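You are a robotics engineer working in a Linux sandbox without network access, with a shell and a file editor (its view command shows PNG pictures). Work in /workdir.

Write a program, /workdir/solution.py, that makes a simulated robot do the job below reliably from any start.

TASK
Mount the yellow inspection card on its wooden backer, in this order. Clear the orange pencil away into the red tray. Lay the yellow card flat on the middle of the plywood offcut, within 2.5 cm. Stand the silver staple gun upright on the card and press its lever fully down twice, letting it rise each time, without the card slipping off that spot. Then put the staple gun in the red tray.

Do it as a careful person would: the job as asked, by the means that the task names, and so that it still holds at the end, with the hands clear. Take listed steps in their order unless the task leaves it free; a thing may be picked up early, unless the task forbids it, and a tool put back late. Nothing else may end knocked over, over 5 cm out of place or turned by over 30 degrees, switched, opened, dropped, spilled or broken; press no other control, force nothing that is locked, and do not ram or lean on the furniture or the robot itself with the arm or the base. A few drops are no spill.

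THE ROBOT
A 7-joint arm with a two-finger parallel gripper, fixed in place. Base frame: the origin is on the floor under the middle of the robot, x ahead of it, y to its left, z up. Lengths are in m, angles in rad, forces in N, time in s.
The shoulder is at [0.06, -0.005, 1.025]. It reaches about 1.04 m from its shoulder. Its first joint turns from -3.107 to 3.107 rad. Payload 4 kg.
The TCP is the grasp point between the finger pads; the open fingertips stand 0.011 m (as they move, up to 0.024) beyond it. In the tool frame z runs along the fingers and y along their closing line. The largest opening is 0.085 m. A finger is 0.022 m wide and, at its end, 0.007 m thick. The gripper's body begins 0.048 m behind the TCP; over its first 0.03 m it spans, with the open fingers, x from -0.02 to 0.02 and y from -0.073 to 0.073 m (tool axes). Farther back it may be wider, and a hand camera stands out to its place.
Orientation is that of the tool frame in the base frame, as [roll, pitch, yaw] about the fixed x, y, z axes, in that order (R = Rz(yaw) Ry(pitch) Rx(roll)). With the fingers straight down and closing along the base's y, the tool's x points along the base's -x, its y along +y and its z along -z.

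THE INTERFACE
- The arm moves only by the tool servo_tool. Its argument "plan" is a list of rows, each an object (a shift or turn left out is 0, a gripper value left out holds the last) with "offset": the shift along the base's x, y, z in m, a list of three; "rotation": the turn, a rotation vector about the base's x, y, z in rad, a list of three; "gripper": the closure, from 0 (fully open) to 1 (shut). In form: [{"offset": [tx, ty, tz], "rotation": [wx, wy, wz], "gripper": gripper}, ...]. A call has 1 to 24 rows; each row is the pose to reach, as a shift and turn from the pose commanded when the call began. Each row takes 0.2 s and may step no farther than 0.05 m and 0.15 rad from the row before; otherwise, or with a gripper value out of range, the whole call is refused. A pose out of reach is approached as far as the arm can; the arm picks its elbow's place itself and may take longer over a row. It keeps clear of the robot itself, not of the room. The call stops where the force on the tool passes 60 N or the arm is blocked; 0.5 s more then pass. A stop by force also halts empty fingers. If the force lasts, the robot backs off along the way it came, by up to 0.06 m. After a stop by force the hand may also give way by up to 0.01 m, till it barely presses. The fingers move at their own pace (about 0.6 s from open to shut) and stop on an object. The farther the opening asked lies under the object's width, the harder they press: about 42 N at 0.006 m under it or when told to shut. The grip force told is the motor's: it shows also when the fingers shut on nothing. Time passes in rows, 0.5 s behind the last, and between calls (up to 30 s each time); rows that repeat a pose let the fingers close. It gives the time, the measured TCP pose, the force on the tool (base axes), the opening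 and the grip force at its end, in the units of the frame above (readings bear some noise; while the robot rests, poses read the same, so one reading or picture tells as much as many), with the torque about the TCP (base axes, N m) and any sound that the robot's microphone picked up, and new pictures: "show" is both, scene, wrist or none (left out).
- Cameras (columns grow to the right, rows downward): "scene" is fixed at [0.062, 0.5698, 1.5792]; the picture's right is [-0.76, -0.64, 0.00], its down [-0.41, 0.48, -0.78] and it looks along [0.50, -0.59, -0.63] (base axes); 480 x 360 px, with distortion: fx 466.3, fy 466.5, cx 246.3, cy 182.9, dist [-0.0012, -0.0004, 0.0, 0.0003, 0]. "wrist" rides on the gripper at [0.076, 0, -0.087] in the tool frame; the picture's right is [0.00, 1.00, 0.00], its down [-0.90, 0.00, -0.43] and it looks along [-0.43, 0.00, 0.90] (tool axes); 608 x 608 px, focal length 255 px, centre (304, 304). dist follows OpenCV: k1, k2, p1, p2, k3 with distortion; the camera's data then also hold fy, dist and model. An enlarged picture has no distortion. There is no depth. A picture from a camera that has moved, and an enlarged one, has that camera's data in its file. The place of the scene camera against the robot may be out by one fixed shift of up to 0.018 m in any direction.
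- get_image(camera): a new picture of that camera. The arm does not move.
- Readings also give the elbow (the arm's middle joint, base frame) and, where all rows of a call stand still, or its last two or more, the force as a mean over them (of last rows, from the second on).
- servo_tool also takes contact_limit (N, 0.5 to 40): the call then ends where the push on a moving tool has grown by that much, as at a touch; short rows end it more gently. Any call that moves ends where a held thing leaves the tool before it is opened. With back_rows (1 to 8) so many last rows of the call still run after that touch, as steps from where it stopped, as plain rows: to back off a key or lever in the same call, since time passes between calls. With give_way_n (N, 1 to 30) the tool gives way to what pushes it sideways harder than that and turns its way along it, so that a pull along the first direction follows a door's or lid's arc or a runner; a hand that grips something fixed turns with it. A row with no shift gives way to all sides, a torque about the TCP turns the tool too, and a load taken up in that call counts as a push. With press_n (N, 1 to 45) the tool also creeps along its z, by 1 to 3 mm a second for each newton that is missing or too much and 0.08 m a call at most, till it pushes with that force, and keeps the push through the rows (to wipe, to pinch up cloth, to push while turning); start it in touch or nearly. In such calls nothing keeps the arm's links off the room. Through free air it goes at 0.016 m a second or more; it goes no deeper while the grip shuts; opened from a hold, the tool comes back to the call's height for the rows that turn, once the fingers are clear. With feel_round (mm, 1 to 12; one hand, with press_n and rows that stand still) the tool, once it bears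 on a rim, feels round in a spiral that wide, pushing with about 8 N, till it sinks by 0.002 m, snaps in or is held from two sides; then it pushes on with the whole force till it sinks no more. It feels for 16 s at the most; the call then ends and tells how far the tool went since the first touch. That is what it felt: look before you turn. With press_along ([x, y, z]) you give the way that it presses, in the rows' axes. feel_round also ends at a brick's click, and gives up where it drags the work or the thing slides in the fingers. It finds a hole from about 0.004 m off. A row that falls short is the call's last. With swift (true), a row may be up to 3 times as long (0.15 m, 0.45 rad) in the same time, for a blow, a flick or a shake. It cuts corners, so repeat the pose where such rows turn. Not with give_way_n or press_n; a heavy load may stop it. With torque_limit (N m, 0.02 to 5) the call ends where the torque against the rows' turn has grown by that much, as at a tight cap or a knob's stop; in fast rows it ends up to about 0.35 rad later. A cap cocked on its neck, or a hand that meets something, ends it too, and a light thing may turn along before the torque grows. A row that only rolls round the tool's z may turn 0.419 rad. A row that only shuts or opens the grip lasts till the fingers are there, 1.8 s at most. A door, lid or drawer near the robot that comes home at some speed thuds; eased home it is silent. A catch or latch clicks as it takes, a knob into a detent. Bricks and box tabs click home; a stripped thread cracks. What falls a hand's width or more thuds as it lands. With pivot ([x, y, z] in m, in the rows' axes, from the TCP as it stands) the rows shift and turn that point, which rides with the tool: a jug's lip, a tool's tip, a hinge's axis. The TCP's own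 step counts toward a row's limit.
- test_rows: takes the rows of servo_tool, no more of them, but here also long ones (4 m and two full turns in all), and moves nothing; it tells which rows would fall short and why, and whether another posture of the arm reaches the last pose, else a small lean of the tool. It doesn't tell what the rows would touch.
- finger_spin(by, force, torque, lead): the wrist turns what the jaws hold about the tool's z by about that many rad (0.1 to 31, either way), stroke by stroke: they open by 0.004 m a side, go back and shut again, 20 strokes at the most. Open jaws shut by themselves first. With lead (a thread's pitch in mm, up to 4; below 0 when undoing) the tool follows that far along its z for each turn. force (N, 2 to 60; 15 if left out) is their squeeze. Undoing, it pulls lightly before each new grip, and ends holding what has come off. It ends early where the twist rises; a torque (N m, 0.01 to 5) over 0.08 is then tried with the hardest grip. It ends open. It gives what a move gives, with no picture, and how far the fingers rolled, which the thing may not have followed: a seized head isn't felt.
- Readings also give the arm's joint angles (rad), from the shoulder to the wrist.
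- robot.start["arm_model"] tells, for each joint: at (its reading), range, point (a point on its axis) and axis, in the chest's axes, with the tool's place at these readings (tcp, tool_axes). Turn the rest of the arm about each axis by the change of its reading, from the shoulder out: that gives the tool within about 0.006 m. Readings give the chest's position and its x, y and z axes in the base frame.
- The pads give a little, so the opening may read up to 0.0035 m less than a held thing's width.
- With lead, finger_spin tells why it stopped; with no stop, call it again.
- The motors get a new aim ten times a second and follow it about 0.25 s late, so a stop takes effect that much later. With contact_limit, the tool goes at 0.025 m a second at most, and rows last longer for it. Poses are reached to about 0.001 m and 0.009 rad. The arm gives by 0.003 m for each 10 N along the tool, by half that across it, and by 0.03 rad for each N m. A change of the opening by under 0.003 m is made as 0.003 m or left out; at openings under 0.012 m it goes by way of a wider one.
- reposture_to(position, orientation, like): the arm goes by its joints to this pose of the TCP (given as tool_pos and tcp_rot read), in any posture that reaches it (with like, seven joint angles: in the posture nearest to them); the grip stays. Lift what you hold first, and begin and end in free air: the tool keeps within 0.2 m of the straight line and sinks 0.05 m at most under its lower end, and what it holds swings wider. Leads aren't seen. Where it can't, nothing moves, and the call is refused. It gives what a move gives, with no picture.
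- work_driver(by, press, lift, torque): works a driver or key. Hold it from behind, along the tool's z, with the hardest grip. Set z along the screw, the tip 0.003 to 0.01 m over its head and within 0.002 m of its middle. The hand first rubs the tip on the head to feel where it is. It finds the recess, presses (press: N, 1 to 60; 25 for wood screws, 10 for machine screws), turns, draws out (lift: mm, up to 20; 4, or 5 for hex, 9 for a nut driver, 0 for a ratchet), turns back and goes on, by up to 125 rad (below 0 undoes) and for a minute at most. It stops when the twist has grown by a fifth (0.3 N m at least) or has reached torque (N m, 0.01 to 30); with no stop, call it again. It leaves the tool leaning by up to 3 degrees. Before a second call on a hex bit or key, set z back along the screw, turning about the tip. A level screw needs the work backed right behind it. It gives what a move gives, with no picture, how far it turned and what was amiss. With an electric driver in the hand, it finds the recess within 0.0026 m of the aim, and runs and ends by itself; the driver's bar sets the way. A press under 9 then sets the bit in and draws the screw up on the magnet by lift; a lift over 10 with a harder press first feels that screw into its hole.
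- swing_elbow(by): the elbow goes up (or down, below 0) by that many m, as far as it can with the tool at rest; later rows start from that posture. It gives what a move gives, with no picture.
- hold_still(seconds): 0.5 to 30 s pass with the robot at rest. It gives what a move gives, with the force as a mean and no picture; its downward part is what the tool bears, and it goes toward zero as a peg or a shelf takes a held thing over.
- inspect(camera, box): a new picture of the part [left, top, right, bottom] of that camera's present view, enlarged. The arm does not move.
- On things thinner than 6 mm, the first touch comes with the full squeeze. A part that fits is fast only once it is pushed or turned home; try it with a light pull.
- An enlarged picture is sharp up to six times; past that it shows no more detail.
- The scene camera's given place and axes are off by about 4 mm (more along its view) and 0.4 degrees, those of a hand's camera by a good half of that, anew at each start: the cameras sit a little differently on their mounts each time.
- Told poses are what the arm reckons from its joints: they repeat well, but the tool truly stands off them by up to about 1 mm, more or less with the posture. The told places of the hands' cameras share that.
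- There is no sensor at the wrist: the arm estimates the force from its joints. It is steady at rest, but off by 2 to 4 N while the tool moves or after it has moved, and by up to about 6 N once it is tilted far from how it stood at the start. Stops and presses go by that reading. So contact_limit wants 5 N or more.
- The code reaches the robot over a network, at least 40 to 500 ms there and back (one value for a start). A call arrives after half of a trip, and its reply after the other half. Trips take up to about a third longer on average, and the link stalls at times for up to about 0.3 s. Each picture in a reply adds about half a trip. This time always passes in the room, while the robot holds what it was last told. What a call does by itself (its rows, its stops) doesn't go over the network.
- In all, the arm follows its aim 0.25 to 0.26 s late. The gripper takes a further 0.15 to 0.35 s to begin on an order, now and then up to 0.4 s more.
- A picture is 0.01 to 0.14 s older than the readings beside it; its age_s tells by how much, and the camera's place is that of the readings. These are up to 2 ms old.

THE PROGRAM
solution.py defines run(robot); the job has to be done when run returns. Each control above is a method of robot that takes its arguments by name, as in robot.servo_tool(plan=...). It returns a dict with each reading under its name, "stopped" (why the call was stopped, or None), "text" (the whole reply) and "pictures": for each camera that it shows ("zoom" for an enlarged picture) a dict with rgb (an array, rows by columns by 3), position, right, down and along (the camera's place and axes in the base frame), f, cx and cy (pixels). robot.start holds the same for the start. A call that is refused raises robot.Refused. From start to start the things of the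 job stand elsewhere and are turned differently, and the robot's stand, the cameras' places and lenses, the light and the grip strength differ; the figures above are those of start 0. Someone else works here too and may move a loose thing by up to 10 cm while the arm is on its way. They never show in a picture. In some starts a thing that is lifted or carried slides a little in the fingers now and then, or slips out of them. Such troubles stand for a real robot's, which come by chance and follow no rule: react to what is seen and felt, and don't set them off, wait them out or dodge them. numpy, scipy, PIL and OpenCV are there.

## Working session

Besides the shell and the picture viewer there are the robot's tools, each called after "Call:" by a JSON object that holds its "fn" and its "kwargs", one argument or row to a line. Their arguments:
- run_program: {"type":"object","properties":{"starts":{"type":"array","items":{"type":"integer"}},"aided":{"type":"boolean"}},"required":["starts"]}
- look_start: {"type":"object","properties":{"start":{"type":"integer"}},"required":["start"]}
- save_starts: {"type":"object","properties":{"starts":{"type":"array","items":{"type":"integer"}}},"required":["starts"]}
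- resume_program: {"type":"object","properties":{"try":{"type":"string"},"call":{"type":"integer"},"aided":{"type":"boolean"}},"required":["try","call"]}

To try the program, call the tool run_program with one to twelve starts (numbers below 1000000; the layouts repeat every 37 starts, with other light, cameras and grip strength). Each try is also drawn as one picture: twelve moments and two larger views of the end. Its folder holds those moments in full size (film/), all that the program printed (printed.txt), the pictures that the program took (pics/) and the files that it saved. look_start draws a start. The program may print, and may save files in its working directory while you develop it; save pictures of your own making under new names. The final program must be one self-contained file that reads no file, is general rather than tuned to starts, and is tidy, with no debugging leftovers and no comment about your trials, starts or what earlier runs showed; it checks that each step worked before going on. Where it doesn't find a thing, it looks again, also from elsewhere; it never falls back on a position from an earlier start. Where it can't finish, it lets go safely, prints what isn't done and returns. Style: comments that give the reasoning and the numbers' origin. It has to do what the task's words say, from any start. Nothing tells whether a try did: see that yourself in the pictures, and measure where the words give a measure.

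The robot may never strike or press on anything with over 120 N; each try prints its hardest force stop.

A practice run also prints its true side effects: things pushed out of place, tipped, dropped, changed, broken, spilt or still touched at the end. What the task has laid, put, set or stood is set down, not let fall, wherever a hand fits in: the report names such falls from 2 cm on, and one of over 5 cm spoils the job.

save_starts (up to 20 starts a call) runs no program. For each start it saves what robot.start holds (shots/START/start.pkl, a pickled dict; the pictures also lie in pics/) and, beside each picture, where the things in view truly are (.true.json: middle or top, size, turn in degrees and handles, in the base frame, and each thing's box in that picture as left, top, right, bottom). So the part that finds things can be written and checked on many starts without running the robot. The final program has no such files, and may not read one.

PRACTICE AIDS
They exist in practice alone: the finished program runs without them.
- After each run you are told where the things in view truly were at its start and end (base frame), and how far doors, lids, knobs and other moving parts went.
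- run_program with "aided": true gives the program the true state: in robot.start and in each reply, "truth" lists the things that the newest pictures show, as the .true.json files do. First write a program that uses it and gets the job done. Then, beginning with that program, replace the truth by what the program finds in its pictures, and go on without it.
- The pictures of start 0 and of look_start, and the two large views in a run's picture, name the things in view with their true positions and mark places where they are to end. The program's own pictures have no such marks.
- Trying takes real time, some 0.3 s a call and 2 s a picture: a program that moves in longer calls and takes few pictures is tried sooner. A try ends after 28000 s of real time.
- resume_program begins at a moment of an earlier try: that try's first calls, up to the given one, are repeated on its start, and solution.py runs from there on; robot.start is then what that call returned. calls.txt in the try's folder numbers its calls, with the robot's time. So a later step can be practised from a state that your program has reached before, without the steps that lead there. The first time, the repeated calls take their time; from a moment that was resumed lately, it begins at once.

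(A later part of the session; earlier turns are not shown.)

Call:
{"fn": "run_program", "kwargs": {
  "starts": [100,101,103,104],
  "aided": true
}}

```text
start 100: the program ran to its end; ended at 342 s after 195 calls; force stops 0; side effects: none; picture: runs/015_start100/film.png
truly, at the start (base frame, m): carpenter pencil middle [0.42, 0.019, 0.902], turned -90.0 degrees; punch list tray top [0.513, 0.306, 0.884], turned -175.0 degrees; inspection placard middle [0.775, -0.107, 0.881], turned 0.0 degrees; plywood offcut middle [0.42, 0.031, 0.889], turned -112.0 degrees; staple gun middle [0.59, 0.08, 0.93], turned -90.0 degrees; staple gun lever middle [0.59, 0.09, 1.003], turned to -0.0 degrees (shut 0.0, open 17.0); punch list tray middle [0.513, 0.306, 0.91], turned -175.0 degrees; impact driver direction switch middle [0.744, 0.099, 1.126], turned to 0.0 degrees (shut 0.0, open 50.0); impact driver chuck middle [0.759, 0.184, 1.088], turned to -0.0 degrees (shut 0.0, open 360.0); impact driver middle [0.748, 0.12, 1.028], turned 80.0 degrees
truly, at the end (base frame, m): carpenter pencil middle [0.521, 0.338, 0.888], turned 5.0 degrees; punch list tray top [0.513, 0.306, 0.884], turned -175.0 degrees; inspection placard middle [0.42, 0.032, 0.899], turned 46.0 degrees; plywood offcut middle [0.422, 0.031, 0.889], turned -113.0 degrees; staple gun middle [0.513, 0.285, 0.934], turned 4.0 degrees; staple gun lever middle [0.503, 0.284, 1.007], turned to -0.0 degrees (shut 0.0, open 17.0); punch list tray middle [0.513, 0.306, 0.91], turned -175.0 degrees; impact driver chuck middle [0.759, 0.184, 1.088], turned to -0.0 degrees (shut 0.0, open 360.0); battery pack release button middle [0.76, 0.192, 0.921], turned to -0.0 degrees (shut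 0.0, open 14.0); cordless drill chuck middle [0.822, 0.121, 1.088], turned to 0.0 degrees (shut 0.0, open 360.0); battery pack middle [0.75, 0.133, 0.909], turned 80.0 degrees
truly, parts that move: staple gun lever turns from 0 (shut) to 17 (open) degrees: -0 at the start, -0 to 17 on the way, -0 at the end; impact driver direction switch turns from 0 (shut) to 50 (open) degrees: 0 at the start, 0 to 0 on the way, 0 at the end; impact driver chuck turns from 0 (shut) to 360 (open) degrees: -0 at the start, -0 to -0 on the way, -0 at the end; impact driver trigger slides from 0 (shut) to 8 (open) mm: -0 at the start, -0 to -0 on the way, -0 at the end; cordless drill direction switch turns from 0 (shut) to 50 (open) degrees: -0 at the start, -0 to -0 on the way, -0 at the end; cordless drill chuck turns from 0 (shut) to 360 (open) degrees: 0 at the start, 0 to 0 on the way, 0 at the end; battery pack release button turns from 0 (shut) to 14 (open) degrees: -0 at the start, -0 to -0 on the way, -0 at the end; cordless drill trigger slides from 0 (shut) to 8 (open) mm: -0 at the start, -0 to -0 on the way, -0 at the end
Done.

start 101: the program ran to its end; ended at 313 s after 172 calls; force stops 0; side effects: none; picture: runs/015_start101/film.png
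truly, at the start (base frame, m): carpenter pencil middle [0.47, -0.081, 0.902], turned -90.0 degrees; punch list tray top [0.576, 0.193, 0.884], turned 180.0 degrees; inspection placard middle [0.639, -0.196, 0.881], turned 0.0 degrees; plywood offcut middle [0.47, -0.069, 0.889], turned -112.0 degrees; staple gun middle [0.64, -0.02, 0.93], turned -90.0 degrees; staple gun lever middle [0.64, -0.01, 1.003], turned to -0.0 degrees (shut 0.0, open 17.0); impact driver direction switch middle [0.794, -0.001, 1.126], turned to 0.0 degrees (shut 0.0, open 50.0)
truly, at the end (base frame, m): carpenter pencil middle [0.59, 0.222, 0.888], turned -1.0 degrees; punch list tray top [0.576, 0.193, 0.884], turned 180.0 degrees; inspection placard middle [0.472, -0.069, 0.899], turned 45.0 degrees; plywood offcut middle [0.472, -0.069, 0.889], turned -113.0 degrees; staple gun middle [0.577, 0.173, 0.934], turned -1.0 degrees; staple gun lever middle [0.567, 0.174, 1.007], turned to -0.0 degrees (shut 0.0, open 17.0); punch list tray middle [0.576, 0.193, 0.91], turned 180.0 degrees; impact driver chuck middle [0.809, 0.084, 1.088], turned to -0.0 degrees (shut 0.0, open 360.0); impact driver trigger middle [0.806, 0.066, 1.029], slid to -0.0 (shut 0.0, open 0.008); impact driver middle [0.798, 0.02, 1.028], turned 80.0 degrees; battery pack release button middle [0.81, 0.092, 0.921], turned to -0.0 degrees (shut 0.0, open 14.0); pipe wrench middle [0.545, 0.569, 1.095], turned -32.0 degrees; cordless drill chuck middle [0.872, 0.021, 1.088], turned to 0.0 degrees (shut 0.0, open 360.0); battery pack middle [0.8, 0.033, 0.909], turned 80.0 degrees
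truly, parts that move: staple gun lever turns from 0 (shut) to 17 (open) degrees: -0 at the start, -0 to 17 on the way, -0 at the end; impact driver direction switch turns from 0 (shut) to 50 (open) degrees: 0 at the start, 0 to 0 on the way, 0 at the end; impact driver chuck turns from 0 (shut) to 360 (open) degrees: -0 at the start, -0 to -0 on the way, -0 at the end; impact driver trigger slides from 0 (shut) to 8 (open) mm: -0 at the start, -0 to -0 on the way, -0 at the end; cordless drill chuck turns from 0 (shut) to 360 (open) degrees: 0 at the start, 0 to 0 on the way, 0 at the end; battery pack release button turns from 0 (shut) to 14 (open) degrees: -0 at the start, -0 to -0 on the way, -0 at the end; cordless drill direction switch turns from 0 (shut) to 50 (open) degrees: -0 at the start, -0 to -0 on the way, -0 at the end; battery pack release button turns from 0 (shut) to 14 (open) degrees: -0 at the start, -0 to -0 on the way, -0 at the end
Done.

start 103: the program ran to its end; ended at 445 s after 241 calls; force stops 0; side effects: none; picture: runs/015_start103/film.png
truly, at the start (base frame, m): carpenter pencil middle [0.42, -0.031, 0.902], turned -90.0 degrees; punch list tray top [0.712, 0.278, 0.884], turned -3.0 degrees; inspection placard middle [0.82, -0.162, 0.881], turned 0.0 degrees; plywood offcut middle [0.42, -0.019, 0.889], turned -112.0 degrees; staple gun middle [0.603, -0.073, 0.93], turned -95.0 degrees; staple gun lever middle [0.604, -0.063, 1.003], turned to -0.0 degrees (shut 0.0, open 17.0); impact driver direction switch middle [0.744, 0.049, 1.126], turned to 0.0 degrees (shut 0.0, open 50.0); impact driver middle [0.748, 0.07, 1.028], turned 80.0 degrees; impact driver chuck middle [0.759, 0.134, 1.088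], turned to -0.0 degrees (shut 0.0, open 360.0); impact driver trigger middle [0.756, 0.116, 1.029], slid to -0.0 (shut 0.0, open 0.008)
truly, at the end (base frame, m): carpenter pencil middle [0.728, 0.306, 0.888], turned -3.0 degrees; punch list tray top [0.712, 0.278, 0.884], turned -3.0 degrees; inspection placard middle [0.424, -0.017, 0.899], turned 54.0 degrees; plywood offcut middle [0.421, -0.019, 0.889], turned -112.0 degrees; staple gun middle [0.71, 0.26, 0.934], turned 176.0 degrees; staple gun lever middle [0.72, 0.26, 1.007], turned to -0.0 degrees (shut 0.0, open 17.0); impact driver chuck middle [0.759, 0.134, 1.088], turned to -0.0 degrees (shut 0.0, open 360.0); impact driver trigger middle [0.756, 0.116, 1.029], slid to -0.0 (shut 0.0, open 0.008); impact driver middle [0.748, 0.07, 1.028], turned 80.0 degrees; impact driver direction switch middle [0.744, 0.049, 1.126], turned to 0.0 degrees (shut 0.0, open 50.0); punch list tray middle [0.712, 0.278, 0.91], turned -3.0 degrees; battery pack release button middle [0.76, 0.142, 0.921], turned to -0.0 degrees (shut 0.0, open 14.0); battery pack middle [0.75, 0.083, 0.909], turned 80.0 degrees; battery pack release button middle [0.828, 0.056, 0.921], turned to -0.0 degrees (shut 0.0, open 14.0); cordless drill middle [0.852, -0.012, 1.028], turned 110.0 degrees; cordless drill direction switch middle [0.86, -0.033, 1.126], turned to -0.0 degrees (shut 0.0, open 50.0)
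truly, parts that move: staple gun lever turns from 0 (shut) to 17 (open) degrees: -0 at the start, -0 to 17 on the way, -0 at the end; impact driver direction switch turns from 0 (shut) to 50 (open) degrees: 0 at the start, 0 to 0 on the way, 0 at the end; impact driver chuck turns from 0 (shut) to 360 (open) degrees: -0 at the start, -0 to -0 on the way, -0 at the end; impact driver trigger slides from 0 (shut) to 8 (open) mm: -0 at the start, -0 to -0 on the way, -0 at the end; cordless drill chuck turns from 0 (shut) to 360 (open) degrees: 0 at the start, 0 to 0 on the way, 0 at the end; cordless drill direction switch turns from 0 (shut) to 50 (open) degrees: -0 at the start, -0 to -0 on the way, -0 at the end; battery pack release button turns from 0 (shut) to 14 (open) degrees: -0 at the start, -0 to -0 on the way, -0 at the end; cordless drill trigger slides from 0 (shut) to 8 (open) mm: -0 at the start, -0 to -0 on the way, -0 at the end
putting the pencil in the tray: nothing was felt underneath; looking again
Done.

start 104: the program ran to its end; ended at 347 s after 156 calls; force stops 0; side effects: none; picture: runs/015_start104/film.png
truly, at the start (base frame, m): carpenter pencil middle [0.42, -0.031, 0.902], turned -90.0 degrees; punch list tray top [0.674, 0.279, 0.884], turned 7.0 degrees; inspection placard middle [0.733, -0.142, 0.881], turned 0.0 degrees; plywood offcut middle [0.42, -0.019, 0.889], turned -112.0 degrees; staple gun middle [0.394, 0.17, 0.93], turned 179.0 degrees; staple gun lever middle [0.404, 0.17, 1.003], turned to -0.0 degrees (shut 0.0, open 17.0); pipe wrench middle [0.495, 0.619, 1.095], turned -32.0 degrees
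truly, at the end (base frame, m): carpenter pencil middle [0.682, 0.249, 0.888], turned 7.0 degrees; punch list tray top [0.674, 0.279, 0.884], turned 7.0 degrees; inspection placard middle [0.429, -0.019, 0.899], turned 55.0 degrees; plywood offcut middle [0.422, -0.019, 0.889], turned -112.0 degrees; staple gun middle [0.67, 0.299, 0.934], turned -173.0 degrees; staple gun lever middle [0.679, 0.301, 1.007], turned to -0.0 degrees (shut 0.0, open 17.0); impact driver chuck middle [0.759, 0.134, 1.088], turned to -0.0 degrees (shut 0.0, open 360.0); impact driver trigger middle [0.756, 0.116, 1.029], slid to -0.0 (shut 0.0, open 0.008); punch list tray middle [0.674, 0.279, 0.91], turned 7.0 degrees; impact driver middle [0.748, 0.07, 1.028], turned 80.0 degrees; impact driver direction switch middle [0.744, 0.049, 1.126], turned to 0.0 degrees (shut 0.0, open 50.0); battery pack release button middle [0.76, 0.142, 0.921], turned to -0.0 degrees (shut 0.0, open 14.0); cordless drill chuck middle [0.822, 0.071, 1.088], turned to 0.0 degrees (shut 0.0, open 360.0); battery pack middle [0.75, 0.083, 0.909], turned 80.0 degrees; cordless drill trigger middle [0.837, 0.031, 1.029], slid to -0.0 (shut 0.0, open 0.008); battery pack release button middle [0.828, 0.056, 0.921], turned to -0.0 degrees (shut 0.0, open 14.0)
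truly, parts that move: staple gun lever turns from 0 (shut) to 17 (open) degrees: -0 at the start, -0 to 17 on the way, -0 at the end; impact driver direction switch turns from 0 (shut) to 50 (open) degrees: 0 at the start, 0 to 0 on the way, 0 at the end; impact driver chuck turns from 0 (shut) to 360 (open) degrees: -0 at the start, -0 to -0 on the way, -0 at the end; impact driver trigger slides from 0 (shut) to 8 (open) mm: -0 at the start, -0 to -0 on the way, -0 at the end; cordless drill chuck turns from 0 (shut) to 360 (open) degrees: 0 at the start, 0 to 0 on the way, 0 at the end; cordless drill direction switch turns from 0 (shut) to 50 (open) degrees: -0 at the start, -0 to -0 on the way, -0 at the end; cordless drill trigger slides from 0 (shut) to 8 (open) mm: -0 at the start, -0 to -0 on the way, -0 at the end; battery pack release button turns from 0 (shut) to 14 (open) degrees: -0 at the start, -0 to -0 on the way, -0 at the end
Done.
```

```bash
cd /workdir; cut -c1-170 runs/015_start103/log.txt | grep -v '^elbow' | head -90; cat runs/015_start103/printed.txt | head
```

```text
reposture True [ 1.81 -0.54  1.16  1.43  0.52  1.9   2.62] -> [-0.56 -0.18  0.04  1.4   0.01  1.42 -0.  ]
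snap 1 t 8.3 survey () w 0.0851
reposture True [-0.56 -0.18  0.04  1.4   0.01  1.42 -0.  ] -> [-0.   -0.17  0.    1.4   0.    1.42  0.  ]
snap 2 t 10.8 survey () w 0.0851
reposture True [-0.   -0.17  0.    1.4   0.    1.42  0.  ] -> [ 0.57 -0.18 -0.02  1.4  -0.01  1.42  0.01]
snap 3 t 13.5 survey () w 0.0851
   tray ok [0.7106 0.2816 0.8811] 177 share 0.72 n 192 doubt 1.4 err [-1.6  3.5 -1.4] 0.1 tilt None
   plywood ok [ 0.4212 -0.0156  0.8781] 68 share 0.87 n 153 doubt 1.3 err [-3.6 -0.1 -1.4] 0.0 tilt 0
   card ok [ 0.8221 -0.1591  0.8785] 0 share 0.83 n 250 doubt 1.6 err [ 2.1  2.9 -1.4] 0.0 tilt 0
   pencil ok [ 0.421  -0.0154  0.8975] 90 share 0.90 n 171 doubt 1.7 err [-3.4  1.  -1.4] 0.4 tilt 0
   gun ok [ 0.6054 -0.0707  0.8781] 265 share 0.80 n 293 doubt 1.2 err [-2.5  2.2 -1.4] 0.1 tilt 0
route [ 0.6225 -0.1337  1.1829] cost 0.5389 gap 0.0554 n 24 cpu 0.0
snap 4 t 24.8 survey () w 0.0851
route [ 0.3616 -0.0464  1.1024] cost 0.3861 gap 0.0562 n 16 cpu 0.0
snap 5 t 29.5 pencil_cleared/locate ('pencil',) w 0.0851
   pencil ok [ 0.4202 -0.0159  0.8969] 90 share 0.94 n 117 doubt 1.3 moved 1 err [-2.9  0.2 -1.4] -0.0 tilt 0
route [0.5901 0.193  1.1536] cost 0.4658 gap 0.0241 n 20 cpu 0.1
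snap 6 t 35.3 move_pencil/locate ('tray',) w 0.0851
   tray ok [0.7107 0.281  0.8797] 177 share 0.95 n 107 doubt 0.9 moved 1 err [-1.5  2.9 -1.4] -0.1 tilt 0
route [ 0.4202 -0.0159  1.0285] cost 0.3967 gap 0.0271 n 16 cpu 0.0
snap 7 t 40.4 move_pencil/hover_over ('pencil',) w 0.0851
   pencil ok [ 0.4178 -0.0179  0.897 ] 90 share 0.91 n 118 doubt 1.3 moved 3 err [-0.9 -2.2 -1.4] 0.1 tilt 0
route [ 0.4178 -0.0179  1.0285] cost 0.1035 gap 0.0977 n 4 cpu 0.0
t 48.1 [ 0.4181 -0.0184  0.9197] F [ 0.6  1.  -1. ] w 0.0451 stopped in row 12: the force on the tool changed by as much as was ask []
felt pencil top 0.8807
route [0.7097 0.2508 0.9961] cost 0.8945 gap 0.0196 n 26 cpu 0.2
snap 8 t 59.5 move_pencil ('tray',) w 0.0141
   tray ok [0.7105 0.2756 0.8801] 177 share 0.85 n 32 doubt 1.2 moved 5 err [-1.4 -2.4  0.7] -0.1 tilt 0
route [0.7128 0.3054 1.0034] cost 0.8397 gap 0.0153 n 4 cpu 0.1
PRINT putting the pencil in the tray: nothing was felt underneath; looking again
route [ 0.4177 -0.0185  0.9482] cost 3.5814 gap -0.0035 n 32 cpu 0.7
t 79.5 [ 0.4176 -0.0183  0.9224] F [-1.3  1.8 -0.5] w 0.0141 stopped in row 9: the force on the tool changed by as much as was aske []
route [ 0.4145 -0.0847  1.1046] cost 0.2133 gap 0.0856 n 8 cpu 0.0
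snap 9 t 88.2 pencil_cleared/locate ('pencil',) w 0.0851
   pencil ok [ 0.4144 -0.0176  0.8982] 91 share 0.95 n 117 doubt 1.3 moved 3 err [-1.3 -2.4  0.7] -0.5 tilt 0
route [0.6205 0.1745 1.163 ] cost 0.4511 gap 0.0292 n 20 cpu 0.1
snap 10 t 93.9 move_pencil/locate ('tray',) w 0.0851
   tray ok [0.7093 0.2802 0.88  ] 177 share 0.95 n 107 doubt 0.9 moved 5 err [-2.8  2.   0.7] -0.1 tilt 0
route [ 0.4144 -0.0176  1.0307] cost 0.4506 gap 0.0243 n 18 cpu 0.1
snap 11 t 99.4 move_pencil/hover_over ('pencil',) w 0.0851
   pencil ok [ 0.4147 -0.017   0.8986] 91 share 0.95 n 118 doubt 1.1 moved 1 err [-1.8 -2.   0.7] -0.5 tilt 0
t 106.8 [ 0.4145 -0.0173  0.9196] F [1.2 1.5 0.1] w 0.0451 stopped in row 2: the force on the tool changed by as much as was aske []
felt pencil top 0.8806
route [0.71   0.3092 1.0026] cost 1.3623 gap 0.0119 n 35 cpu 0.6
snap 12 t 120.3 move_pencil ('tray',) w 0.0141
   tray ok [0.7103 0.2759 0.8802] 177 share 0.83 n 27 doubt 2.5 moved 4 err [-1.6 -2.2  0.6] -0.0 tilt 0
route [0.711  0.3049 1.0009] cost 1.0763 gap 0.0124 n 6 cpu 0.4
t 129.1 [0.7105 0.3049 0.9094] F [-0.3 -1.2 -0.1] w 0.0141 stopped in row 1: the force on the tool changed by as much as was aske []
route [0.6857 0.2198 1.0828] cost 0.5188 gap 0.0155 n 12 cpu 0.1
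snap 13 t 138.8 pencil_cleared/locate ('pencil',) w 0.0851
   pencil ok [0.7126 0.3069 0.884 ] 177 share 0.91 n 117 doubt 1.5 moved 1 err [-3.2  0.1  0.6] -0.1 tilt 0
route [ 0.7194 -0.1969  1.0674] cost 0.6938 gap 0.0273 n 32 cpu 0.1
snap 14 t 147.6 card_laid/locate ('card',) w 0.0851
   card ok [ 0.8185 -0.159   0.8802] -0 share 0.95 n 107 doubt 1.0 moved 4 err [-1.5  3.   0.6] -0.1 tilt 0
route [ 0.4184 -0.0824  1.0865] cost 0.4221 gap 0.0286 n 20 cpu 0.0
snap 15 t 153.5 move_card/locate ('plywood',) w 0.0851
   plywood ok [ 0.4175 -0.0169  0.8783] 68 share 0.93 n 79 doubt 0.9 moved 4 err [-1.  -3.1  0.6] -0.4 tilt 0
route [ 0.7158 -0.1967  1.0674] cost 0.4192 gap 0.0285 n 16 cpu 0.0
snap 16 t 158.7 move_card/locate ('card',) w 0.0851
   card ok [ 0.8183 -0.1591  0.8801] -0 share 0.95 n 107 doubt 1.0 moved 0 err [-1.7  2.9  0.6] -0.1 tilt 0
edge  0.038 -> 0.0371
route [ 0.7818 -0.1427  0.9979] cost 0.2778 gap 0.0205 n 20 cpu 0.1
snap 17 t 168.0 move_card/drag_card/hover_over ('card',) w 0.0851
   card ok [ 0.8214 -0.1639  0.8812] 0 share 0.95 n 107 doubt 0.7 moved 6 err [ 1.4 -1.9  0.6] 0.0 tilt 0
route [ 0.7909 -0.1638  0.9988] cost 0.1793 gap 0.0212 n 4 cpu 0.1
t 178.4 [ 0.7906 -0.164   0.9066] F [-1.3 -1.1  2. ] w 0.0 stopped in row 2: the force on the tool changed by as much as was aske []
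felt card top 0.8794
route [ 0.7078 -0.1621  1.0402] cost 0.1555 gap 0.0571 n 12 cpu 0.0
snap 18 t 191.1 move_card/locate ('card',) w 0.0851
   card ok [ 0.7715 -0.1741  0.8796] -0 share 0.95 n 107 doubt 0.7 moved 4 err [ 2.5  2.9 -0.6] -0.1 tilt 0
edge  0.0221 -> 0.023
route [ 0.7711 -0.159   0.9976] cost 0.1755 gap 0.0255 n 12 cpu 0.0
snap 19 t 196.7 move_card/drag_card/hover_over ('card',) w 0.0851
   card ok [ 0.7711 -0.1785  0.8803] -0 share 0.95 n 107 doubt 0.6 moved 4 err [ 2.1 -1.5 -0.6] -0.0 tilt 0
route [ 0.7706 -0.1634  0.9976] cost 0.1047 gap 0.0305 n 4 cpu 0.0
t 205.6 [ 0.7715 -0.1633  0.9067] F [0.3 1.  0.4] w 0.0 stopped in row 12: the force on the tool changed by as much as was ask []
felt card top 0.8795
route [ 0.7066 -0.1623  1.0403] cost 0.1773 gap 0.0353 n 12 cpu 0.0
snap 20 t 216.5 move_card/locate ('card',) w 0.0848
   card ok [ 0.771  -0.1747  0.8797] -0 share 0.95 n 107 doubt 0.7 moved 4 err [ 2.   3.3 -0.5] -0.1 tilt 0
edge  0.0224 -> 0.0224
route [ 0.7705 -0.1596  0.9977] cost 0.1767 gap 0.0265 n 12 cpu 0.0
snap 21 t 222.0 move_card/drag_card/hover_over ('card',) w 0.0848
   card ok [ 0.771  -0.1793  0.8802] -0 share 0.95 n 107 doubt 0.6 moved 5 err [ 2.  -1.3 -0.5] -0.0 tilt 0
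route [ 0.7705 -0.1642  0.9977] cost 0.105 gap 0.0307 n 4 cpu 0.0
t 230.5 [ 0.7705 -0.1647  0.9068] F [0.4 0.7 2.2] w 0.0 stopped in row 12: the force on the tool changed by as much as was ask []
felt card top 0.8796
route [ 0.7063 -0.1635  1.0404] cost 0.1773 gap 0.0349 n 12 cpu 0.0
snap 22 t 241.2 move_card/locate ('card',) w 0.0848
   card ok [ 0.7714 -0.1751  0.8798] -0 share 0.95 n 107 doubt 0.7 moved 5 err [ 2.4  2.9 -0.4] -0.0 tilt 0
putting the pencil in the tray: nothing was felt underneath; looking again
Done.
```

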